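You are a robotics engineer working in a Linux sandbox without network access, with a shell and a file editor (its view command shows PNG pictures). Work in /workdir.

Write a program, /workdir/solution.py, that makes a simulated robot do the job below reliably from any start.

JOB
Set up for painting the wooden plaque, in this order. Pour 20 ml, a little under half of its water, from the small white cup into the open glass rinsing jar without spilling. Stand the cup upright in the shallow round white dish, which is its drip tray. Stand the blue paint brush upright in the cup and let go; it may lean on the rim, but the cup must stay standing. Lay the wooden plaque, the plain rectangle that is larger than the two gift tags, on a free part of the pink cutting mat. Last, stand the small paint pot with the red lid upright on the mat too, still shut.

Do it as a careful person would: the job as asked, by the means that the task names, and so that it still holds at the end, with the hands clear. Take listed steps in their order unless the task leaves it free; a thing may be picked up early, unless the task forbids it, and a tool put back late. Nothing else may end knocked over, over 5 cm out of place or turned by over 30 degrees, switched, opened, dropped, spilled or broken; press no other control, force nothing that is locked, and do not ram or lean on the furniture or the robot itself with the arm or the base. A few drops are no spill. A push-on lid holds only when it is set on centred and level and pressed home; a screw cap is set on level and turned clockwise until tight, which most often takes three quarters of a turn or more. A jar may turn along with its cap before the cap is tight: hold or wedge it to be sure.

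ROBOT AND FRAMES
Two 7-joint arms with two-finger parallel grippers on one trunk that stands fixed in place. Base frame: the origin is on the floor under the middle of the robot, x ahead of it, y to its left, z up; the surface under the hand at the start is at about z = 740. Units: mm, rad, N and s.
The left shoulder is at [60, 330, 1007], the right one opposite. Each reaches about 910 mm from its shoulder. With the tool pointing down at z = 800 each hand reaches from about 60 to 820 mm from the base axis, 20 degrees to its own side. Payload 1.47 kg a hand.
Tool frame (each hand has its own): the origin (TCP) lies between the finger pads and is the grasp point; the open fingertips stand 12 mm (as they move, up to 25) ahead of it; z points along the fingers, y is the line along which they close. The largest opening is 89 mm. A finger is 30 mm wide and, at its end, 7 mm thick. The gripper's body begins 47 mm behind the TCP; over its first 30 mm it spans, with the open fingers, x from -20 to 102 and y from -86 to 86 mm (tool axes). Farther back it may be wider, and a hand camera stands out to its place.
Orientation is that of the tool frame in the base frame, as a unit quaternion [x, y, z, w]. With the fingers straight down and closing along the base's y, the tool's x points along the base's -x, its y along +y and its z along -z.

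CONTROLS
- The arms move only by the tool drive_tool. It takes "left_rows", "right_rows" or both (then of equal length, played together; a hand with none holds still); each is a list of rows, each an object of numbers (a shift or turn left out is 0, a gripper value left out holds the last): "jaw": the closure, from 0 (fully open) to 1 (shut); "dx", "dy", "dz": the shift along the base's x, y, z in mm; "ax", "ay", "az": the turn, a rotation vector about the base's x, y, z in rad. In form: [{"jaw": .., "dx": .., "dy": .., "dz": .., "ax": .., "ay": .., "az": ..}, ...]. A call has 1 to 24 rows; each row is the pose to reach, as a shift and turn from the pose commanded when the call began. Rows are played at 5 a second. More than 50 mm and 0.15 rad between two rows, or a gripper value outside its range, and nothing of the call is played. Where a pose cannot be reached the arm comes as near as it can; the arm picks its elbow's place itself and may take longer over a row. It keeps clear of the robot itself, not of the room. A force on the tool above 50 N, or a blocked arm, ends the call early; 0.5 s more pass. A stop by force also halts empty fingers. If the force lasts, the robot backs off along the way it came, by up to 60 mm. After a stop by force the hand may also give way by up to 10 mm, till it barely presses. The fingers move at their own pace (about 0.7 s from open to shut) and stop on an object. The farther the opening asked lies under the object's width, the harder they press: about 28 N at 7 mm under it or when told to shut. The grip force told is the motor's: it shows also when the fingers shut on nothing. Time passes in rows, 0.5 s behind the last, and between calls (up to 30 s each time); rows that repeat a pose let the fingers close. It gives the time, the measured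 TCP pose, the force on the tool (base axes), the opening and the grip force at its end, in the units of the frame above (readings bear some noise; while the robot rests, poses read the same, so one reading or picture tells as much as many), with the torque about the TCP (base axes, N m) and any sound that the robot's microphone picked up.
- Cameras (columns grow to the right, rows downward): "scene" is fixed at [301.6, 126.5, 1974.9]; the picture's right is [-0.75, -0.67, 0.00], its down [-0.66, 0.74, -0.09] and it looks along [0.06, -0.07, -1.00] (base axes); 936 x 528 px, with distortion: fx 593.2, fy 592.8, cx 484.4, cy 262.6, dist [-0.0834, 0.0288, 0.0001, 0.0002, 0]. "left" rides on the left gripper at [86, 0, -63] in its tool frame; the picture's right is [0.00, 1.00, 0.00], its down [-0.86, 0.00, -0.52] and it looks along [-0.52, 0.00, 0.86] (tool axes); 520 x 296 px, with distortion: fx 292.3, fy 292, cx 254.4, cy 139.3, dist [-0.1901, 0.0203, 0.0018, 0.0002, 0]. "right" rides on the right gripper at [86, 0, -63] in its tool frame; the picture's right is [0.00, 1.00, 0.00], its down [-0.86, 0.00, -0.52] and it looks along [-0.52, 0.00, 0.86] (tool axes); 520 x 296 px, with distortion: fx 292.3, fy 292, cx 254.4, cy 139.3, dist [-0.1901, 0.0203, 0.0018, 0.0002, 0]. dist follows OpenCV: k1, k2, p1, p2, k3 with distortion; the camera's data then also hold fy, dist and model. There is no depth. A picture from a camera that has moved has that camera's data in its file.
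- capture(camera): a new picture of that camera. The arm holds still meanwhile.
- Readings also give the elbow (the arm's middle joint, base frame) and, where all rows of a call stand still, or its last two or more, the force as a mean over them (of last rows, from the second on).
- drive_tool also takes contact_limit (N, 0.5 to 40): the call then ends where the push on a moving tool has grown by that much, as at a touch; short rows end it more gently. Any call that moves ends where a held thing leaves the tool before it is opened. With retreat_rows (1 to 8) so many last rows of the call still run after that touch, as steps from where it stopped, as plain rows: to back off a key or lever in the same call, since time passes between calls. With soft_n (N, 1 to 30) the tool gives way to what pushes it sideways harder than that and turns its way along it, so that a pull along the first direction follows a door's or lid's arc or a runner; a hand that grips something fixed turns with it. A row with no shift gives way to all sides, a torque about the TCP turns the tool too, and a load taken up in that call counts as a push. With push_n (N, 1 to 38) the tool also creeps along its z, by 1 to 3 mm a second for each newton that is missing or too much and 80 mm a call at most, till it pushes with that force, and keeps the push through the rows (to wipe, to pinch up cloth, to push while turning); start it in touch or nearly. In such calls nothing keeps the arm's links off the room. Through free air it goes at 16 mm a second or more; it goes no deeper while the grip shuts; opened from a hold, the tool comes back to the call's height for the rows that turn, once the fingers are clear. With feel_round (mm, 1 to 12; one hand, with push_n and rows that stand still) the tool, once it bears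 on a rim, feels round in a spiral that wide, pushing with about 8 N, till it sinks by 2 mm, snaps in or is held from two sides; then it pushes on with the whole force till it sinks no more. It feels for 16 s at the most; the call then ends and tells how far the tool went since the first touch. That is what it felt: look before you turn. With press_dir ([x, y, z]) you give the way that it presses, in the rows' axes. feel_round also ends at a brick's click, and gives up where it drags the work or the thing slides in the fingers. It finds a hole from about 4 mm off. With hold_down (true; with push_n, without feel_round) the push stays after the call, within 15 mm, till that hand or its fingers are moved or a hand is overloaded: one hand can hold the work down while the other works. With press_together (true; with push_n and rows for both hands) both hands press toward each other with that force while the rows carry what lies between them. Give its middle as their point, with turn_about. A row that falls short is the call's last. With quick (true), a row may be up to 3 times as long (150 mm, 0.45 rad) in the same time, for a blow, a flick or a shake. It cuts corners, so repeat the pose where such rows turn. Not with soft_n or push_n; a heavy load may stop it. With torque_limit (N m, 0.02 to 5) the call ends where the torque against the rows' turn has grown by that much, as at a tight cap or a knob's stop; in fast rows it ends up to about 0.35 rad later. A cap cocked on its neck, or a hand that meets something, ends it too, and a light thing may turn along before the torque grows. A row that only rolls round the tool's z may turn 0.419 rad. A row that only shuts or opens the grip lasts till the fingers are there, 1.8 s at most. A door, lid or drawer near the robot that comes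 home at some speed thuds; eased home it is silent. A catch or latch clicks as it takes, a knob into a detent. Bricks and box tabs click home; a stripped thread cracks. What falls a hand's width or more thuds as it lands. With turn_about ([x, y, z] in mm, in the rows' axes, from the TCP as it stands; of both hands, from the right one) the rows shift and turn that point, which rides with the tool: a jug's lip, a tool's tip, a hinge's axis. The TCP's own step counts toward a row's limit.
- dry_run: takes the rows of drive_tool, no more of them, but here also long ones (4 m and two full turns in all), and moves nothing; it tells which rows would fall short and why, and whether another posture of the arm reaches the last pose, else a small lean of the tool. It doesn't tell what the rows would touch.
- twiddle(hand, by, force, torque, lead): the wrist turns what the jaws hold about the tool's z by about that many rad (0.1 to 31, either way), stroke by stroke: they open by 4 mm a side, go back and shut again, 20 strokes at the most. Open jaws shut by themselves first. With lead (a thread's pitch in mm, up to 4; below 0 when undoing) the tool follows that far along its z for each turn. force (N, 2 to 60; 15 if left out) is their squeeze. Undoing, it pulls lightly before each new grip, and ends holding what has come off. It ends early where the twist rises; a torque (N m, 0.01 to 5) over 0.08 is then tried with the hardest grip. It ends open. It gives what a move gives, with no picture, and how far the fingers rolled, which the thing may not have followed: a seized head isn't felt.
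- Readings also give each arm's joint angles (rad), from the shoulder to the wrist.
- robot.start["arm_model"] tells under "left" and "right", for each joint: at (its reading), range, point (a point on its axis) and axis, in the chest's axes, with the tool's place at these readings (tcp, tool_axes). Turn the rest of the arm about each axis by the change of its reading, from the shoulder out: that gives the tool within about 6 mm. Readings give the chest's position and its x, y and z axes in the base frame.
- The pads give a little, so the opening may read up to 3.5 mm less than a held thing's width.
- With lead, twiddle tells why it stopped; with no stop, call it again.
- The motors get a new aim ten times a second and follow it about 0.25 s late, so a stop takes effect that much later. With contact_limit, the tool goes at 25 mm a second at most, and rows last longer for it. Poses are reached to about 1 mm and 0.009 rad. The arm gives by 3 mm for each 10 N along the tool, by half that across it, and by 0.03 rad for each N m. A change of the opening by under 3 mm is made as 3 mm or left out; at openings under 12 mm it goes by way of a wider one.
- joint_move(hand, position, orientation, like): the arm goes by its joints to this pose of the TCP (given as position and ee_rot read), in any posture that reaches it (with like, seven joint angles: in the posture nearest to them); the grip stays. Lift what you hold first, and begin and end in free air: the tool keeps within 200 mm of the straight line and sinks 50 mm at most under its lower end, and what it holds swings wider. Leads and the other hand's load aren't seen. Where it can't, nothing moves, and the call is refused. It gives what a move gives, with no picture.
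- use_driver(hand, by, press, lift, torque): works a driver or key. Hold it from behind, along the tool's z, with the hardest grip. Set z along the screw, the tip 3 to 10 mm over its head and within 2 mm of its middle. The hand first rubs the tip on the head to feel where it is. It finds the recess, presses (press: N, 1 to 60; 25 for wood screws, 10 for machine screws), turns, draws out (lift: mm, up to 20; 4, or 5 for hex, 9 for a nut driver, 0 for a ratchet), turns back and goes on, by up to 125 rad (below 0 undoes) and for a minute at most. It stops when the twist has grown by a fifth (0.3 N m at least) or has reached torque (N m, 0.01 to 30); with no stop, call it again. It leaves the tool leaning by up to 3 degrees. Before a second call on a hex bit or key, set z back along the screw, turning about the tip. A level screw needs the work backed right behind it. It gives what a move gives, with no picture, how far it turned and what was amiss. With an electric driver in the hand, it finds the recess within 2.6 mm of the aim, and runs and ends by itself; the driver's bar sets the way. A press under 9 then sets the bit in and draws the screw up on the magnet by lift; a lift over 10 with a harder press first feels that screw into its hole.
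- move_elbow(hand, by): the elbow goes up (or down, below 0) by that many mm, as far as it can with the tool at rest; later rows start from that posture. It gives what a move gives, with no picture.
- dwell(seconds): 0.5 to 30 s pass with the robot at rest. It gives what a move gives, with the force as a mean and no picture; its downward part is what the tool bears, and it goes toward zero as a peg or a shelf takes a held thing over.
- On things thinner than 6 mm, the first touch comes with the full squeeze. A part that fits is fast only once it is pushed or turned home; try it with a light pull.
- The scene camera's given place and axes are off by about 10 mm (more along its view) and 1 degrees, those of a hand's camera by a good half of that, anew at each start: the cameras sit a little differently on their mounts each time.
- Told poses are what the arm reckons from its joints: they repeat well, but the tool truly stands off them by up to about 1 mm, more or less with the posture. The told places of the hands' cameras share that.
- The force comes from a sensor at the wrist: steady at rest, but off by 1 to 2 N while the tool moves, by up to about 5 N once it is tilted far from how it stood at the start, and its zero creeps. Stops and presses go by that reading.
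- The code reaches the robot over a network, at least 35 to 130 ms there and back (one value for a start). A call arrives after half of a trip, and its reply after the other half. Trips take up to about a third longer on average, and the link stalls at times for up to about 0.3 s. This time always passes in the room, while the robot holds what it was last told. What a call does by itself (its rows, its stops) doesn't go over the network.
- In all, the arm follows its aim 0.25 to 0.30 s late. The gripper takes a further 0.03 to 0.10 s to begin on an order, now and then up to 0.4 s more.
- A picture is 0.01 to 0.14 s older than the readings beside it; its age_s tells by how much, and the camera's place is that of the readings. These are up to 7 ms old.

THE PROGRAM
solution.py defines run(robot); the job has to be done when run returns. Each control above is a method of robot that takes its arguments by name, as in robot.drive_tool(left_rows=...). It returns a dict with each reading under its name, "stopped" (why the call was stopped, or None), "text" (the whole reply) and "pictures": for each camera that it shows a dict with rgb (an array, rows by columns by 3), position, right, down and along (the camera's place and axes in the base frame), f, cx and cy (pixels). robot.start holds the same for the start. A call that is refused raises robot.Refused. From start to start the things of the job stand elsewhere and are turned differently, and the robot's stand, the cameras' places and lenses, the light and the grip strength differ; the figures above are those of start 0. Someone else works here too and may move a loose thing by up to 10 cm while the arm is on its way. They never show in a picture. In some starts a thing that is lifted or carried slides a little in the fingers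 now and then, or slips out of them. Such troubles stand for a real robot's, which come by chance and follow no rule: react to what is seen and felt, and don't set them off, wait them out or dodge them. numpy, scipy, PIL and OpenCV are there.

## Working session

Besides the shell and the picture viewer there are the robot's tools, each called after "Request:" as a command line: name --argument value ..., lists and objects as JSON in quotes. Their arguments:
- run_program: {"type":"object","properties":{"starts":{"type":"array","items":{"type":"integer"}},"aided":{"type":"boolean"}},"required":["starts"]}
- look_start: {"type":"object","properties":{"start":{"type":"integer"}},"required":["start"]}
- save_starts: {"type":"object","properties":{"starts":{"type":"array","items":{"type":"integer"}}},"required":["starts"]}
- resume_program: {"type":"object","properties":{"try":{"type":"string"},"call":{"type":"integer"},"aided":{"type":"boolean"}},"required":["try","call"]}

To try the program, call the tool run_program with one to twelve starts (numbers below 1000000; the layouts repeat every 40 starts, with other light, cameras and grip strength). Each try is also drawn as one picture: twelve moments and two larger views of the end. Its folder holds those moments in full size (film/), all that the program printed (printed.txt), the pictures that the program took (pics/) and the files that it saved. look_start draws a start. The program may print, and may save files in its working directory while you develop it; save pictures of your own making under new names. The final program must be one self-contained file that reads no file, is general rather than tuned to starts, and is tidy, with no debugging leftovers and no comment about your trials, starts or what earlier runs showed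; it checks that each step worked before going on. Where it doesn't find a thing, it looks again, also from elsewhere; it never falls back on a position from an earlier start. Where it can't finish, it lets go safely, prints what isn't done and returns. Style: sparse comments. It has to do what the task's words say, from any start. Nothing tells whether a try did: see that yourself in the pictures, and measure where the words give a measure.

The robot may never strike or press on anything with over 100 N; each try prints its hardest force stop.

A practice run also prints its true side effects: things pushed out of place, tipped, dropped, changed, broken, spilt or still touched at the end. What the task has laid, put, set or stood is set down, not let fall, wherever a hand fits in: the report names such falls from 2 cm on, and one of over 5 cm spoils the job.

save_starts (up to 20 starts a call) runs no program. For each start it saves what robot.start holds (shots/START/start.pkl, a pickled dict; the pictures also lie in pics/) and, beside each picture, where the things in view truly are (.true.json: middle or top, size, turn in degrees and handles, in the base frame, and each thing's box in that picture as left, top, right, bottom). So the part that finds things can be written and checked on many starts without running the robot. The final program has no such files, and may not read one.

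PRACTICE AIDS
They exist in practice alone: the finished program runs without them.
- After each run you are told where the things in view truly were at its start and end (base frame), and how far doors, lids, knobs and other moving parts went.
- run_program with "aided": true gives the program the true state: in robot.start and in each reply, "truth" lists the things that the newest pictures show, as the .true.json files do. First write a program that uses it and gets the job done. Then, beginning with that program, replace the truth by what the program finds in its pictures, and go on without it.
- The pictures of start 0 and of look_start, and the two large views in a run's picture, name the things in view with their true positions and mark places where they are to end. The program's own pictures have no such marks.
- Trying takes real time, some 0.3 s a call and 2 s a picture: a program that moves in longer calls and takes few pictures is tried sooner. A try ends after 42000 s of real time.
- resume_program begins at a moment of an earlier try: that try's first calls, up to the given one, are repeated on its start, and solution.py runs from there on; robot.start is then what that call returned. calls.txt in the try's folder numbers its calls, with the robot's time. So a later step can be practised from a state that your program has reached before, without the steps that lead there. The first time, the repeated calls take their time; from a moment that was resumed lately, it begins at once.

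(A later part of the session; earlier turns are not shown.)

```bash
cd /workdir/dev && ls && cat build.sh && wc -l p*.py tail.py && cat p1_vision.py
```

```text
build.sh
cal.py
crop.py
crop2.py
ev.py
fix.pkl
ih.py
ih2.py
lay.py
lv.py
mat.py
mlib.py
mont.py
nopour.py
p1_vision.py
p2_measure.py
p3_motion.py
p4_task.py
prof.py
sheet.py
t1.py
t2.py
t3.py
t4.py
t5.py
t6.py
tail.py
view.py
xlib.py
#!/bin/bash
cd /workdir/dev; cat p1_vision.py p2_measure.py p3_motion.py p4_task.py "$@" | grep -v '#DEV' > ../solution.py; python -c "import ast;ast.parse(open('../solution.py').read())"; python -m pyflakes ../solution.py 2>/dev/null | head
  443 p1_vision.py
   99 p2_measure.py
  185 p3_motion.py
  502 p4_task.py
   10 prof.py
   68 tail.py
 1307 total
"""Set up for painting: pour, stand the cup in the dish, brush in the cup, plaque and pot on the mat."""
from collections import namedtuple

import cv2
import numpy as np
from scipy import ndimage, optimize
from scipy.spatial.transform import Rotation

rad = np.radians
UP = np.array([0.0, 0.0, 1.0])

# Sizes in mm.
TABLE = 740.0
WORK_AREA = (110.0, 860.0, -680.0, 720.0)
Round = namedtuple("Round", "radius height")
ROUND = {"cup": Round(20.0, 60.0), "jar": Round(36.0, 85.0), "dish": Round(55.0, 24.0), "pot": Round(26.5, 42.0)}
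CUP_BORE, CUP_DEPTH, JAR_MOUTH, DISH_FLOOR, MAT_TOP = 18.5, 56.5, 30.6, 8.0, 2.0
PLAQUE = (100.0, 65.0, 6.0)
BRUSH_LENGTH, BRUSH_AXIS, BRISTLES, BRUSH_HEAD = 184.0, 4.5, 21.5, 48.0

NAMES = ("cup", "jar", "dish", "brush", "plaque", "pot")
Sighting = namedtuple("Sighting", "at angle score")
SURE = {"cup": 0.7, "jar": 0.6, "dish": 0.65, "brush": 0.7, "plaque": 0.72, "pot": 0.7}

# Survey views: table point (y toward the hand's own side), distance, yaw and lean in degrees.
SURVEY = ((340, 370, 400, 20, 31), (340, 60, 400, 0, 31), (430, 140, 340, 90, 31), (400, 200, 330, 165, 5),
          (400, 300, 330, 50, 0), (640, 230, 380, 20, 5))
CLOSE, FAR, CRUISE = 230.0, 370.0, 870.0

FULL_OPENING = 89.0
WIDTH = {"cup": 40.0, "brush": 9.0, "plaque": 65.0, "pot": 53.0}
OPENING = {"cup": 75.0, "brush": 34.0, "plaque": 82.0, "pot": 80.0}
HOVER = {"cup": 80.0, "brush": 70.0, "plaque": 90.0, "pot": 80.0}
CUP_LEAN, BRUSH_SLANT = rad(40), rad(18)

LIP_BEYOND, POUR_ROWS = 10.0, 8
AMOUNT, SHORTFALL, ML_PER_MM, HELD_BACK = 20.0, 2.5, 1.093, 1.0


def wrapped(angle):
    return (angle + np.pi) % (2 * np.pi) - np.pi


def heading(angle):
    angle = np.asarray(angle, float)
    return np.stack([np.cos(angle), np.sin(angle), 0 * angle], -1)


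def circle(count):
    return heading(np.arange(count) * 2 * np.pi / count)


def box(xs, ys, zs):
    return np.array([[x, y, z] for x in xs for y in ys for z in zs], float)


def tip_ahead(opening):
    """How far the fingertips stand ahead of the TCP."""
    return np.sqrt(55.0 ** 2 - (opening / 2 - 8.9) ** 2) - 30.0


def mean_of_known(values, axis=0):
    known = np.isfinite(values)
    count = known.sum(axis)
    return np.where(count > 0, np.where(known, values, 0).sum(axis) / np.maximum(count, 1), np.nan)


# ---------------------------------------------------------------- pictures

class View:
    """A picture with its camera model and colour features; hidden pixels read as NaN."""

    def __init__(self, picture, mount=np.zeros(6)):
        self.rgb = picture["rgb"].astype(np.float32)
        self.told = (np.array(picture["position"], float),
                     np.array([picture["right"], picture["down"], picture["along"]], float).T)
        self.f = np.array([picture["f"], picture.get("fy", picture["f"])])
        self.c = np.array([picture["cx"], picture["cy"]])
        self.dist = np.array(picture.get("dist", np.zeros(5)), float)
        self.size = np.array(self.rgb.shape[1::-1])
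        self.correct(mount)
        corners = np.array([[0, 0], [1, 0], [0, 1], [1, 1]]) * self.size
        self.widest = (self.unbend(corners) ** 2).sum(1).max()
        r, g, b = np.log(self.rgb + 12).transpose(2, 0, 1)
        wood = b[(b - r < -0.4) & (b < g)]
        self.maps = {"light": np.log(self.rgb.sum(2) + 36), "white": b - np.median(wood if wood.size else b),
                     "pale": b - r, "red": r - g, "pink": b - g, "grain": np.log(self.rgb[..., 1:].sum(2) + 24)}

    def correct(self, mount):
        p, R = self.told
        self.p, self.R = p + R @ mount[:3], R @ Rotation.from_rotvec(mount[3:]).as_matrix()

    def bend(self, n):
        x, y = n[..., 0], n[..., 1]
        k1, k2, p1, p2, k3 = self.dist
        r = x * x + y * y
        g = 1 + r * (k1 + r * (k2 + r * k3))
        return np.stack([x * g + 2 * p1 * x * y + p2 * (r + 2 * x * x),
                         y * g + p1 * (r + 2 * y * y) + 2 * p2 * x * y], -1)

    def unbend(self, pixels):
        want = (pixels - self.c) / self.f
        n = want.copy()
        for _ in range(25):
            n = np.clip(n + want - self.bend(n), -1.5, 1.5)
        return n

    def flatten(self, points):
        q = (points - self.p) @ self.R
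        return q[..., :2] / np.maximum(q[..., 2:], 1e-3)

    def project(self, points):
        n = self.flatten(points)
        inside = (n * n).sum(-1, keepdims=True) <= self.widest
        return np.where(inside, self.bend(np.clip(n, -2, 2)) * self.f + self.c, -99.0)

    def sample(self, points, name):
        pixels = self.project(points).astype(np.float32)
        rows = pixels.reshape(-1, pixels.shape[-2], 2)
        return cv2.remap(self.maps[name], rows, None, cv2.INTER_LINEAR, borderValue=np.nan).reshape(points.shape[:-1])

    def hide(self, points):
        """Blank out the convex hull of the points."""
        hull = cv2.convexHull(np.clip(self.flatten(points), -1.3, 1.3).astype(np.float32))[:, 0]
        outline = np.concatenate([np.linspace(a, b, 8) for a, b in zip(hull, np.roll(hull, -1, 0))])
        mask = np.zeros(self.rgb.shape[:2], np.uint8)
        cv2.fillPoly(mask, [np.round(self.bend(outline) * self.f + self.c).astype(np.int32)], 1)
        for plane in self.maps.values():
            plane[mask > 0] = np.nan

    def hide_fingers(self, p, R, opening, margin=1.5):
        tip, inner = tip_ahead(opening) + margin, opening / 2 - margin
        for side in (-1, 1):
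            for half, thick, zs in ((16, 7, (tip, -45)), (16, 16, (tip - 20, -45)), (16, 36, (tip - 45, -45))):
                ys = side * np.array([inner, inner + thick + 2 * margin])
                self.hide(p + box((-half - margin, half + margin), ys, zs) @ R.T)

    def grain_size(self, point):
        """Millimetres that one pixel covers at the point."""
        return np.linalg.norm(point - self.p) / self.f[0]


def plane_grid(area, z, step):
    x, y = np.meshgrid(np.arange(area[0], area[1], step), np.arange(area[2], area[3], step), indexing="ij")
    return np.stack([x, y, np.full_like(x, z)], -1)


class Plan:
    """The part of a level plane that a view sees, as a top view."""

    def __init__(self, view, z, finest=1.0):
        coarse = plane_grid(WORK_AREA, z, 10.0)
        steep = view.p[2] - z > 0.45 * np.linalg.norm(coarse - view.p, axis=-1)
        seen = coarse[np.isfinite(view.sample(coarse, "light")) & steep]
        self.empty = len(seen) < 12
        if not self.empty:
            low, high = seen.min(0) - 10, seen.max(0) + 10
            self.step = max(finest, 0.9 * (view.p[2] - z) / view.f[0])
            self.view = view
            self.points = plane_grid((low[0], high[0], low[1], high[1]), z, self.step)

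    def __getitem__(self, name):
        return self.view.sample(self.points, name)

    def shifted(self, plane, offset):
        """For each cell, the value that lies the offset away from it."""
        move = np.array([[1, 0, offset[1] / self.step], [0, 1, offset[0] / self.step]])
        return cv2.warpAffine(plane, move, plane.shape[::-1], flags=cv2.INTER_LINEAR | cv2.WARP_INVERSE_MAP,
                              borderValue=np.nan)

    def peaks(self, score, least, count=3):
        score = np.nan_to_num(score, nan=-9.0)
        tops = np.argwhere((score == ndimage.maximum_filter(score, int(30 / self.step))) & (score > least))
        return sorted(map(tuple, tops), key=lambda cell: -score[cell])[:count]


# ---------------------------------------------------------------- camera mount

def table_texture(view, points):
    plane = view.sample(points, "grain")
    known = np.isfinite(plane) & (plane > np.log(90))
    plane, weight = np.where(known, plane, 0), known.astype(np.float32)
    fine, broad = (cv2.GaussianBlur(plane, (0, 0), s) / (cv2.GaussianBlur(weight, (0, 0), s) + 1e-6) for s in (0.8, 5))
    return np.where(known, np.clip(fine - broad, -0.12, 0.12), 0).astype(np.float32), known


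def match_patches(views, reach, half=18, step=1.25):
    """Pairs of table points that show the same patch in two views, weighted by direction."""
    points = plane_grid(WORK_AREA, TABLE, step)
    textures = [table_texture(view, points) for view in views]
    wide, found = half + reach, []
    for a, (first, known_a) in enumerate(textures):
        for b, (second, known_b) in enumerate(textures[:a]):
            both = cv2.erode((known_a & known_b).astype(np.uint8), np.ones((2 * half + 9,) * 2), borderValue=0)
            for i, j in np.argwhere(both[wide:-wide:16, wide:-wide:16]) * 16 + wide:
                fit = cv2.matchTemplate(second[i - wide:i + wide + 1, j - wide:j + wide + 1],
                                        first[i - half:i + half + 1, j - half:j + half + 1], cv2.TM_CCOEFF_NORMED)
                k, l = np.unravel_index(fit.argmax(), fit.shape)
                if fit[k, l] < 0.7 or min(k, l) == 0 or max(k, l) == 2 * reach:
                    continue
                n = fit[k - 1:k + 2, l - 1:l + 2].astype(float)
                mixed = (n[2, 2] + n[0, 0] - n[0, 2] - n[2, 0]) / 4
                curve = -np.array([[n[2, 1] + n[0, 1] - 2 * n[1, 1], mixed], [mixed, n[1, 2] + n[1, 0] - 2 * n[1, 1]]])
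                sharp, axes = np.linalg.eigh(curve)
                if sharp[0] > 1e-3:
                    fine = np.linalg.solve(curve, [(n[2, 1] - n[0, 1]) / 2, (n[1, 2] - n[1, 0]) / 2]).clip(-1, 1)
                    shift = np.r_[fine + [k - reach, l - reach], 0] * step
                    weight = (axes * np.sqrt(np.minimum(sharp / 0.15, 1))).T
                    found.append((a, b, points[i, j], points[i, j] + shift, weight))
    return found


def calibrate(views):
    """The mount correction that makes one camera's views agree on the table, or None."""
    mount = np.zeros(6)

    def cameras(index):
        return np.array([v.p for v in views])[index], np.array([v.R for v in views])[index]

    def on_table(index, rays):
        p, R = cameras(index)
        d = np.einsum("nij,nj->ni", R, rays)
        return (p + d * ((TABLE - p[:, 2]) / d[:, 2])[:, None])[:, :2]

    def misfit(guess):
        for view in views:
            view.correct(guess)
        gaps = np.einsum("nij,nj->ni", weights, on_table(a, rays_a) - on_table(b, rays_b))
        return np.r_[gaps.ravel(), guess[:3] / 10, guess[3:] / 0.02]

    for reach in (22, 4):
        found = match_patches(views, reach)
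        if len(found) < 60:
            return None
        a, b, points_a, points_b, weights = map(np.array, zip(*found))
        rays_a, rays_b = (np.einsum("ni,nij->nj", points - cameras(index)[0], cameras(index)[1])
                          for index, points in ((a, points_a), (b, points_b)))
        for scale in (3.0, 0.7):
            mount = optimize.least_squares(misfit, mount, loss="cauchy", f_scale=scale,
                                           x_scale=[1, 1, 1, 0.003, 0.003, 0.003]).x
        spread = np.median(np.abs(misfit(mount)))
    return mount if spread < 0.7 else None


# ---------------------------------------------------------------- finding things

def ring_cues(name, blur):
    """What holds all round a rim: (feature, radius that reads higher, radius that reads lower, by how much)."""
    r = ROUND[name].radius
    return {"cup": [("white", r - 0.7, r - 2.2 - 1.5 * blur, 0.2), ("white", r - 0.7, None, 0.1),
                    ("pale", 10.0, None, -0.3)],
            "jar": [("light", JAR_MOUTH + side * (1.5 + 1.8 * blur), JAR_MOUTH, 0.2) for side in (-1, 1)],
            "dish": [("white", r - 2 - blur, r + 2 + blur, 0.3), ("pale", r - 15, None, -0.3)],
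            "pot": [("red", r - 2 - blur, None, 0.7), ("red", r - 2 - blur, r + 12, 0.25)]}[name]


def edge_offsets(profiles, offsets, width, ridge=False):
    """Where each profile falls most steeply, or has its darkest line, and how strongly."""
    step = offsets[1] - offsets[0]
    slope = ndimage.gaussian_filter1d(profiles, width / step, axis=-1, order=1, mode="nearest", truncate=2.5)
    slope *= width / step
    response = np.nan_to_num(np.gradient(slope, axis=-1) * width / step if ridge else -slope, nan=-9.0)
    best = np.clip(response.argmax(-1), 1, len(offsets) - 2)
    before, top, after = (np.take_along_axis(response, best[..., None] + k, -1)[..., 0] for k in (-1, 0, 1))
    good = (top >= before) & (top >= after) & (np.minimum(before, after) > -1)
    fine = np.clip((after - before) / np.maximum(2 * (2 * top - before - after), 1e-9), -1, 1)
    return offsets[best] + fine * step, np.where(good, top, 0.0)


def fit_rim(view, name, centre):
    """Refine the centre of a level rim; gives it with the share of the rim that fits."""
    feature, radius, sign = {"cup": ("white", CUP_BORE, -1), "jar": ("light", JAR_MOUTH, 1),
                             "dish": ("white", ROUND["dish"].radius, 1), "pot": ("red", ROUND["pot"].radius, 1)}[name]
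    blur, spokes = view.grain_size(centre), circle(90)
    away = (centre - view.p) / (view.p[2] - centre[2])
    if name == "pot":
        spokes = spokes[spokes @ away > -0.04]
    for reach in (3 + 2 * blur, 1 + 2 * blur):
        offsets = np.linspace(-reach, reach, 41)
        profiles = sign * view.sample(centre + spokes[:, None] * (radius + offsets)[:, None], feature)
        found, strength = edge_offsets(profiles, offsets, max(0.8 * blur, 0.5), name == "jar")
        good = strength > 0.025
        if good.sum() < 15:
            return centre, 0.0
        fit = optimize.least_squares(lambda d: np.r_[spokes[good, :2] @ d[:2] + d[2] - found[good], d[2]],
                                     np.zeros(3), loss="cauchy", f_scale=0.5 * blur)
        centre = centre + np.r_[fit.x[:2], 0]
    #DEV fit_rim.last = radius + fit.x[2]
    return centre, (np.abs(fit.fun[:-1]) < 0.4 + 0.6 * blur).sum() / len(spokes)


def find_round(view, name, base):
    """Sightings of an upright round thing, by the middle of its top."""
    plan = Plan(view, base + ROUND[name].height)
    if plan.empty:
        return []
    cues = [(plan[feature], *rest) for feature, *rest in ring_cues(name, plan.step)]
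    votes = []
    for spoke in circle(28):
        each = [(plan.shifted(plane, spoke * high) - plan.shifted(plane, spoke * low)) / size if low else
                (plan.shifted(plane, spoke * high) - size) / 0.1 for plane, high, low, size in cues]
        votes.append(np.clip(np.min(each, 0), -0.3, 1))
    votes = np.array(votes)
    score = np.nansum(votes, 0) / np.maximum(np.isfinite(votes).sum(0), 22)
    sightings = []
    for cell in plan.peaks(score, 0.3):
        centre, share = fit_rim(view, name, plan.points[cell])
        if share > 0.3 and np.linalg.norm(centre - plan.points[cell]) < 8:
            sightings.append(Sighting(centre, 0.0, (score[cell] + share) / 2))
    return sightings


def plaque_outline(angle, count):
    """Points along the plaque's four sides, from its middle, with their outward normals."""
    along, across = heading(angle), heading(angle + np.pi / 2)
    spread = np.linspace(-0.42, 0.42, count)[:, None]
    sides = [(s * n, s * n * depth / 2 + spread * length * t)
             for n, t, depth, length in ((along, across, PLAQUE[0], PLAQUE[1]), (across, along, PLAQUE[1], PLAQUE[0]))
             for s in (-1, 1)]
    return np.array([points for _, points in sides]), np.array([np.tile(n, (count, 1)) for n, _ in sides])


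def fit_plaque(view, centre, angle):
    blur = view.grain_size(centre)
    for reach in (9.0, 4.0, 1.5 + 2 * blur):
        points, normals = plaque_outline(angle, 16)
        offsets = np.linspace(-reach, reach, 41)
        profiles = view.sample(centre + points[:, :, None] + normals[:, :, None] * offsets[:, None], "white")
        found, strength = edge_offsets(profiles, offsets, max(blur, 0.7))
        good = strength > 0.02
        if good.sum() < 16:
            return Sighting(centre, angle, 0.0)
        terms = np.concatenate([normals[..., :2], np.cross(points, normals)[..., 2:] / 50], -1)
        step = optimize.least_squares(lambda d: np.r_[terms[good] @ d - found[good], 0.05 * d], np.zeros(3),
                                      loss="cauchy", f_scale=1.0).x
        centre, angle = centre + np.r_[step[:2], 0], angle + step[2] / 50
    shares = (good & (np.abs(terms @ step - found) < 1.5 + blur)).mean(1)
    return Sighting(centre, angle, (shares.mean() + shares.min()) / 2)


def find_plaque(view, base):
    """Sightings of the plaque lying flat, by the middle of its top and the heading of its long side."""
    plan = Plan(view, base + PLAQUE[2], 2.0)
    if plan.empty:
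        return []
    grain, pale, red = (cv2.GaussianBlur(plan[name], (3, 3), 0.7) for name in ("grain", "pale", "red"))
    on_mat = np.clip(red - 0.3, 0, 0.3) * (plan["pink"] > -0.1)
    plane = (grain - on_mat).astype(np.float32)
    wooden = np.where(np.isfinite(pale), (pale > -0.8) & (pale < -0.1) & (red > -0.05) & (red < 0.3), 0.6)
    inside = cv2.blur(wooden.astype(np.float32), (int(50 / plan.step) | 1,) * 2)
    angles, scores = rad(np.arange(0, 180, 6)), []
    for angle in angles:
        points, normals = plaque_outline(angle, 4)
        sides = []
        for side, normal in zip(points, normals[:, 0]):
            edge = np.clip((plan.shifted(plane, -4 * normal) - plan.shifted(plane, 4 * normal)) / 0.12, -1, 1)
            edge = np.nan_to_num(edge, nan=0.2)
            sides.append(np.mean([np.nan_to_num(plan.shifted(edge, point)) for point in side], 0))
        scores.append((np.mean(sides, 0) + np.min(sides, 0)) / 2)
    scores = np.array(scores)
    score = scores.max(0) * inside
    fits = [(fit_plaque(view, plan.points[cell], angles[scores[:, cell[0], cell[1]].argmax()]), score[cell])
            for cell in plan.peaks(score, 0.3)]
    return [fit._replace(score=(fit.score + coarse) / 2) for fit, coarse in fits if fit.score > 0.3]


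def find_brush(view):
    """Sightings of the lying brush, by its middle and the heading of its bristles."""
    plan = Plan(view, TABLE + BRUSH_AXIS)
    if plan.empty:
        return []
    red = plan["red"]
    known = np.isfinite(red)
    teal = np.where(known, -red, -1).astype(np.float32)
    span = cv2.getStructuringElement(cv2.MORPH_ELLIPSE, (int(18 / plan.step) | 1,) * 2)
    thin = teal - cv2.morphologyEx(teal, cv2.MORPH_OPEN, span)
    mask = known & (thin > 0.12) & (teal > 0.02) & (plan["pale"] > -0.1)
    labels, _ = ndimage.label(mask, np.ones((3, 3)))
    sightings = []
    for label in np.argsort(-np.bincount(labels.ravel())[1:])[:4] + 1:
        points = plan.points[labels == label]
        if len(points) * plan.step ** 2 > 150:
            centre = points.mean(0)
            axis = np.linalg.svd(points - centre, full_matrices=False)[2][0]
            if np.ptp(points @ axis) > 50:
                sightings.append(fit_brush(view, centre, np.arctan2(axis[1], axis[0])))
    return [s for s in sightings if s.score > 0.3]


def fit_brush(view, centre, angle):
    blur = view.grain_size(centre)
    run, across = np.arange(-170.0, 170.0, 0.5), np.linspace(-9, 9, 37)
    for _ in range(2):
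        axis, side = heading(angle), heading(angle + np.pi / 2)
        teal = -view.sample(centre + run[::4, None, None] * axis + across[:, None] * side, "red")
        weight = np.clip(np.nan_to_num(teal, nan=0) - np.nan_to_num(teal, nan=9).max(1, keepdims=True) * 0.3, 0, None)
        good = np.isfinite(teal).all(1) & (np.nan_to_num(teal).max(1) > 0.04) & (np.abs(run[::4]) < 90)
        if good.sum() < 15:
            return Sighting(centre, angle, 0.0)
        middles = (weight[good] * across).sum(1) / weight[good].sum(1)
        line = optimize.least_squares(lambda d: d[0] + d[1] * run[::4][good] / 50 - middles, np.zeros(2),
                                      loss="cauchy", f_scale=0.5).x
        centre, angle = centre + line[0] * side, angle + line[1] / 50
    best = Sighting(centre, angle, 0.0)
    for turn in (angle, angle + np.pi):
        ferrule, score = brush_marks(view, centre, heading(turn), run)
        if score > best.score:
            best = Sighting(centre + (ferrule[1] + BRISTLES - BRUSH_LENGTH / 2) * heading(turn), turn, score)
    return best


def brush_marks(view, origin, axis, run):
    """Where along a line the brush's ferrule begins and ends, and how much the line looks like the brush."""
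    line, blur = origin + run[:, None] * axis, view.grain_size(origin)
    red, pale, white = (view.sample(line, name) for name in ("red", "pale", "white"))
    teal = np.clip(-(red + 0.05) / 0.1, -1, 1)
    metal = np.clip(np.minimum((pale + 0.35) / 0.15, (red + 0.15) / 0.1), -1, 1)
    brown = np.clip(np.minimum(red - 0.12, -white - 0.15) / 0.1, -1, 1)

    def over(values, start, end):
        sums = np.r_[0, np.cumsum(np.nan_to_num(values))]
        first, last = (np.clip(np.arange(len(run)) + int(2 * d), 0, len(run)) for d in (start, end))
        return (sums[last] - sums[first]) / (2 * (end - start))

    joint, tail = BRISTLES - BRUSH_HEAD, BRISTLES - BRUSH_LENGTH
    score = (2 * over(teal, tail + 20, joint) + 2 * over(metal, joint + 1, -1) + 2 * over(brown, 1, 15)
             - over(np.clip(teal, 0, 1), tail - 20, tail - 3)) / 6
    ends = run[score.argmax()] + np.array([joint, 0.0])
    for k, profile in enumerate((-red, white)):
        near = np.abs(run - ends[k]) < 8
        if near.sum() > 16:
            edge, strength = edge_offsets(profile[near], run[near], max(blur, 0.8))
            ends[k] = edge if strength > 0.04 else ends[k]
    return ends, score.max()


def find(view, name, base=TABLE):
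    """Sightings of a thing that rests at the given height, the best first."""
    if name == "brush":
        sightings = find_brush(view)
    else:
        sightings = find_plaque(view, base) if name == "plaque" else find_round(view, name, base)
    return sorted(sightings, key=lambda s: -s.score)
```

```bash
cd /workdir/dev && cat p2_measure.py p3_motion.py
```

```text
# ---------------------------------------------------------------- measuring

def water_depth(view, rim, axis, spokes):
    """How far below the rim the cup's wall turns cool in colour, where the water begins; None if unclear."""
    depths = np.arange(5.0, CUP_DEPTH - 3, 0.25)
    wall = rim + spokes[:, None] * CUP_BORE - depths[:, None] * axis
    sight = view.p - wall
    opening = wall + sight * (depths / (sight @ axis))[..., None]
    pale = np.where(np.linalg.norm(opening - rim, axis=-1) < CUP_BORE - 1, view.sample(wall, "pale"), np.nan)
    warmth = np.r_[0, -np.cumsum(np.nan_to_num(mean_of_known(np.diff(pale))))]
    depth, strength = edge_offsets(warmth, depths, 0.8)
    return float(depth) if strength > 0.012 else None


def fit_held_rim(view, R, rim, pitch):
    """The held cup's rim, searched for round a guess: its middle, the pitch of its axis in the tool, and the fit."""
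    def frame(pitch):
        return R @ Rotation.from_rotvec([0, -pitch, 0]).as_matrix() @ np.diag([1.0, -1, -1])

    guesses = rim + box(np.arange(-7, 7.1, 1), np.arange(-3, 3.1, 1), np.arange(-30, 9, 1.5)) @ frame(pitch).T
    spokes = circle(48) @ frame(pitch).T
    bright, dim = (view.sample(guesses[:, None] + spokes * r, "white") for r in (CUP_BORE + 0.8, CUP_BORE - 1.2))
    rim = guesses[np.nansum(np.clip(np.minimum(bright - dim, bright) / 0.3, -1, 1), 1).argmax()]
    for reach in (2.5, 1.5):
        spokes, offsets = circle(120) @ frame(pitch).T, np.linspace(-reach, reach, 41)
        found, strength = edge_offsets(-view.sample(rim + spokes[:, None] * (CUP_BORE + offsets)[:, None], "white"),
                                       offsets, 0.35)
        good = strength > 0.02
        if good.sum() < 30:
            return rim, pitch, 0.0
        rays = rim + spokes[good] * (CUP_BORE + found[good])[:, None] - view.p

        def misfit(x):
            axis = frame(x[3])[:, 2]
            hits = view.p + rays * ((x[:3] - view.p) @ axis / (rays @ axis))[:, None]
            return np.r_[np.linalg.norm(hits - x[:3], axis=1) - CUP_BORE, x[3] - pitch]

        fit = optimize.least_squares(misfit, np.r_[rim, pitch], loss="cauchy", f_scale=0.1, x_scale=[1, 1, 1, 0.02])
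        rim, pitch = fit.x[:3], fit.x[3]
    return rim, pitch, (np.abs(fit.fun) < 0.3).sum() / len(spokes)


def brush_in_fingers(view, pose, pinch, pitch, span):
    """The held brush, which may have slid or swivelled about the pinch: its tip and pitch in the tool frame."""
    def way(pitch):
        return np.stack([np.sin(pitch), 0 * pitch, np.cos(pitch)], -1)

    ends, score = brush_marks(view, pose.point(pinch), pose.R @ way(pitch), np.arange(-20.0, 130.0, 0.5))
    if score < 0.45:
        return None
    if span is not None:
        eye = pose.local(view.p) - pinch
        rays = ends[:, None] * way(pitch) - eye
        pitches = pitch + rad(np.arange(-25, 25, 0.1))
        hits = np.cross(eye, rays)[:, 1] / np.cross(way(pitches)[:, None], rays)[..., 1]
        best = np.abs(hits[:, 1] - hits[:, 0] - span).argmin()
        ends, pitch = hits[best], pitches[best]
    return pinch + (ends[1] + BRISTLES) * way(pitch), pitch, ends[1] - ends[0]


def tilt_to_leave(depth):
    """The tilt that empties the cup down to a depth below the rim; a little is held back at the lip."""
    x = np.linspace(-1, 1, 201)
    tilts = rad(np.arange(10, 85, 0.25))
    water = np.clip(CUP_DEPTH - np.tan(tilts)[:, None] * (x + 1) * CUP_BORE, 0, None)
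    depths = CUP_DEPTH - np.average(water, 1, np.sqrt(1 - x * x))
    return np.interp(depth + HELD_BACK, depths, tilts)


def standing_brush(views, rim):
    """The axis of a brush that leans in the cup, as points from its foot up, and how well the views show it."""
    run = np.linspace(0, BRUSH_LENGTH, 24)[:, None]
    lines = np.array([rim - CUP_DEPTH * UP - way * foot + run * (way * np.sin(tilt) + UP * np.cos(tilt))
                      for way in circle(120) for foot in (12, 17) for tilt in rad(np.arange(20, 36, 1.5))])
    scores = [mean_of_known(np.clip(-view.sample(lines[:, 9:21], "red") / 0.15, -1, 1), 1) for view in views]
    score = np.nan_to_num(np.min(scores, 0), nan=-1)
    return lines[score.argmax()], score.max()


def bare_mat(view, points):
    red, pink = view.sample(points, "red"), view.sample(points, "pink")
    return (red > 0.33) & (pink > 0.15) & (pink > 0.35 * red)


def free_spots(views, outline, angles):
    """Places on the bare mat for an outline, as (middle, angle, margin all round)."""
    step, area = 2.0, (WORK_AREA[0], WORK_AREA[1] + 200, *WORK_AREA[2:])
    points = plane_grid(area, TABLE + MAT_TOP, step)
    bare = ndimage.binary_closing(np.any([bare_mat(view, points) for view in views], 0), iterations=2)
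    room = ndimage.distance_transform_edt(bare) * step
    cells = np.argwhere(room[::2, ::2] > np.linalg.norm(outline, axis=1).min()) * 2
    spots = []
    for angle in angles:
        turned = Rotation.from_rotvec(UP * angle).apply(outline)[:, :2] / step
        margins = ndimage.map_coordinates(room, (cells[:, None] + turned).transpose(2, 0, 1), order=1).min(1)
        spots += [(points[i, j], angle, margin) for (i, j), margin in zip(cells, margins) if margin > 4]
    return spots


# ---------------------------------------------------------------- moving

class Snag(Exception):
    """Something that keeps a step from going on."""


class OutOfReach(Snag):
    pass


class Pose(namedtuple("Pose", "p yaw lean")):
    """A TCP pose. The camera is on the hand's front; a positive lean points the fingers to the front."""

    @property
    def R(self):
        return (Rotation.from_rotvec(UP * self.yaw).as_matrix() @ np.diag([-1.0, 1, -1])
                @ Rotation.from_rotvec([0, self.lean, 0]).as_matrix())

    @property
    def front(self):
        return -heading(self.yaw)

    def point(self, local):
        return self.p + np.asarray(local) @ self.R.T

    def local(self, point):
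        return (point - self.p) @ self.R

    def shifted(self, by):
        return self._replace(p=self.p + by)

    def at_height(self, z):
        return self.shifted(UP * (z - self.p[2]))


def holding(local, point, yaw, lean):
    """The pose that brings a point of the tool frame to a point of the room."""
    pose = Pose(np.zeros(3), yaw, lean)
    return pose.shifted(point - pose.point(local))


def between(start, goal, step, turn, pivot=np.zeros(3)):
    """Evenly spaced poses up to the goal, along which the pivot goes straight."""
    a, b = (np.r_[pose.point(pivot), pose.yaw, pose.lean] for pose in (start, goal))
    angle = np.hypot(*(b - a)[3:])
    count = int(max((np.linalg.norm((b - a)[:3]) + angle * np.linalg.norm(pivot)) / step, angle / turn)) + 1
    return [holding(pivot, q[:3], *q[3:]) for q in np.linspace(a, b, count + 1)[1:]]


def hand_shape(opening):
    """Points over the fingers, the gripper, its camera and the wrist, in the tool frame."""
    tip, half = tip_ahead(opening), opening / 2
    parts = [box((-15, 0, 15), (side * half, side * (half + thick)), [tip - back])
             for side in (-1, 1) for thick, back in ((7, 0), (11, 20), (22, 40), (36, 55))]
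    parts.append(box((-20, 20), np.linspace(-1, 1, 7) * max(60, half + 42), (-47, -77)))
    parts.append(box((60, 102), (-45, 0, 45), (-47, -85)))
    parts += [circle(12) * 52 + UP * z for z in (-90, -130, -170, -210, -250)]
    return np.concatenate(parts)


def body(name, at, angle):
    """Points over a thing that stands or lies as sighted."""
    if name in ROUND:
        radius, height = ROUND[name]
        return np.concatenate([at + circle(12) * radius - down * UP for down in (0, height)])
    if name == "plaque":
        corners = box(np.linspace(-0.5, 0.5, 4), (-0.5, 0.5), (-1, 0)) * PLAQUE
    else:
        corners = box(np.linspace(-0.5, 0.5, 9) * BRUSH_LENGTH, (-5, 5), (-4, 4))
    return at + Rotation.from_rotvec(UP * angle).apply(corners)


def clearance(points, posts):
    """The least gap between points and upright cylinders, given as rows of x, y, top and radius."""
    if not len(posts):
        return np.inf
    beside = np.linalg.norm(points[:, None, :2] - posts[:, :2], axis=-1) - posts[:, 3]
    return np.maximum(beside, points[:, None, 2] - posts[:, 2]).min()


Load = namedtuple("Load", "name shape width source")


class Hand:
    def __init__(self, robot, side):
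        start = robot.start
        self.robot, self.side, self.sign = robot, side, 1 if side == "left" else -1
        self.pose, self.load, self.mount = Pose(np.zeros(3), 0.0, 0.0), None, None
        self.read(start)
        camera = View(start["pictures"][side])
        self.eye, self.gaze = (camera.p - self.pose.p) @ self.R, camera.R[:, 2] @ self.R
        self.shoulder = start["chest position"] + np.dot(start["arm_model"][side]["point"][0], start["chest axes"])
        self.rest = Pose(self.shoulder + [240, self.sign * 170, 80], self.sign * rad(30), 0.0)
        self.home = {"position": start[side + "_position"], "orientation": start[side + "_ee_rot"],
                     "like": start[side + "_joint angles"]}

    def read(self, reply):
        self.R = Rotation.from_quat(reply[self.side + "_ee_rot"]).as_matrix()
        turn = np.arctan2(-self.R[0, 1], self.R[1, 1]) - self.pose.yaw
        self.pose = Pose(np.array(reply[self.side + "_position"], float), self.pose.yaw + wrapped(turn),
                         np.arctan2(self.R[2, 0], -self.R[2, 2]))
        self.opening = reply[self.side + "_width"]

    def rows(self, poses):
        rows, turn = [], np.zeros(3)
        for pose in poses:
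            short = Rotation.from_matrix(pose.R @ self.R.T).as_rotvec()
            lap = 2 * np.pi * short / max(np.linalg.norm(short), 1e-9)
            turn = min((short + k * lap for k in (-1, 0, 1)), key=lambda v: np.linalg.norm(v - turn))
            rows.append(dict(zip(("dx", "dy", "dz", "ax", "ay", "az"), np.r_[pose.p - self.pose.p, turn].tolist())))
        return {self.side + "_rows": rows}

    def can_follow(self, poses):
        path = [pose for a, b in zip([self.pose, *poses], poses) for pose in between(a, b, 400, 0.9)]
        try:
            return "would fall short" not in self.robot.dry_run(**self.rows(path))["text"]
        except self.robot.Refused:
            return False

    def follow(self, path, touch=None):
        """Play the poses. With a touch force, tells whether a touch ended them."""
        options = {"contact_limit": touch} if touch else {}
        for first in range(0, len(path), 24):
            part = path[first:first + 24]
            reply = self.robot.drive_tool(**self.rows(part), **options)
            self.read(reply)
            if self.load and not self.grips(self.load.width):
                name, self.load = self.load.name, None
                raise Snag(f"the {name} slipped out of the fingers")
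            if reply["stopped"]:
                if touch:
                    return True
                raise Snag(f"the {self.side} arm was stopped: {reply['stopped']}")
            if np.abs(self.pose.point(np.eye(3) * 100) - part[-1].point(np.eye(3) * 100)).max() > 7:
                raise Snag(f"the {self.side} arm fell short")
        return False

    def move(self, *goals, step=None, touch=None, pivot=np.zeros(3)):
        gentle = self.load and self.load.name == "cup"
        step, turn = step or (20 if gentle else 30 if self.load else 44), 0.08 if gentle else 0.125
        path = [pose for a, b in zip([self.pose, *goals], goals) for pose in between(a, b, step, turn, pivot)]
        return self.follow(path, touch)

    def open_to(self, opening):
        jaw = float(np.clip(1 - opening / FULL_OPENING, 0, 1))
        self.read(self.robot.drive_tool(**{self.side + "_rows": [{"jaw": jaw}]}))

    def grips(self, width):
        return max(width - 6, 2) < self.opening < width + 4

    def unwind(self):
        """Back to the posture of the start."""
        self.pose = self.pose._replace(yaw=0.0)
        self.read(self.robot.joint_move(hand=self.side, **self.home))

    def view(self, masked=True):
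        picture = self.robot.capture(camera=self.side)["pictures"][self.side]
        view = View(picture) if self.mount is None else View(picture, self.mount)
        if masked:
            view.hide_fingers(self.pose.p, self.R, self.opening, 9 if self.mount is None else 1.5)
            if self.load:
                view.hide(self.pose.point(self.load.shape))
        return view

    def looking(self, target, distance, yaw, lean):
        return holding(self.eye + self.gaze * distance, target, yaw, lean)

    def shape(self, opening=None):
        shape = hand_shape(opening or self.opening)
        return np.concatenate([shape, self.load.shape]) if self.load else shape

    def strain(self, pose):
        """How awkward a yaw is: far from the middle of the wrist's range, or from the present one."""
        reach = pose.p - self.shoulder
        twist = self.sign * (pose.yaw - np.arctan2(reach[1], reach[0]))
        return 15 * max(abs(twist - np.pi) - 2.3, 0) + 2 * abs(twist - 1.6) + 3 * abs(pose.yaw - self.pose.yaw)

    def yaws(self, place, phase=0.0, period=rad(15)):
        """The yaws of a period that the wrist may manage at a place."""
        reach = place - self.shoulder
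        middle = np.arctan2(reach[1], reach[0]) + self.sign * np.pi
        yaws = phase + period * np.arange(-60, 61)
        return yaws[np.abs(yaws - middle) < np.pi + 0.3]
```

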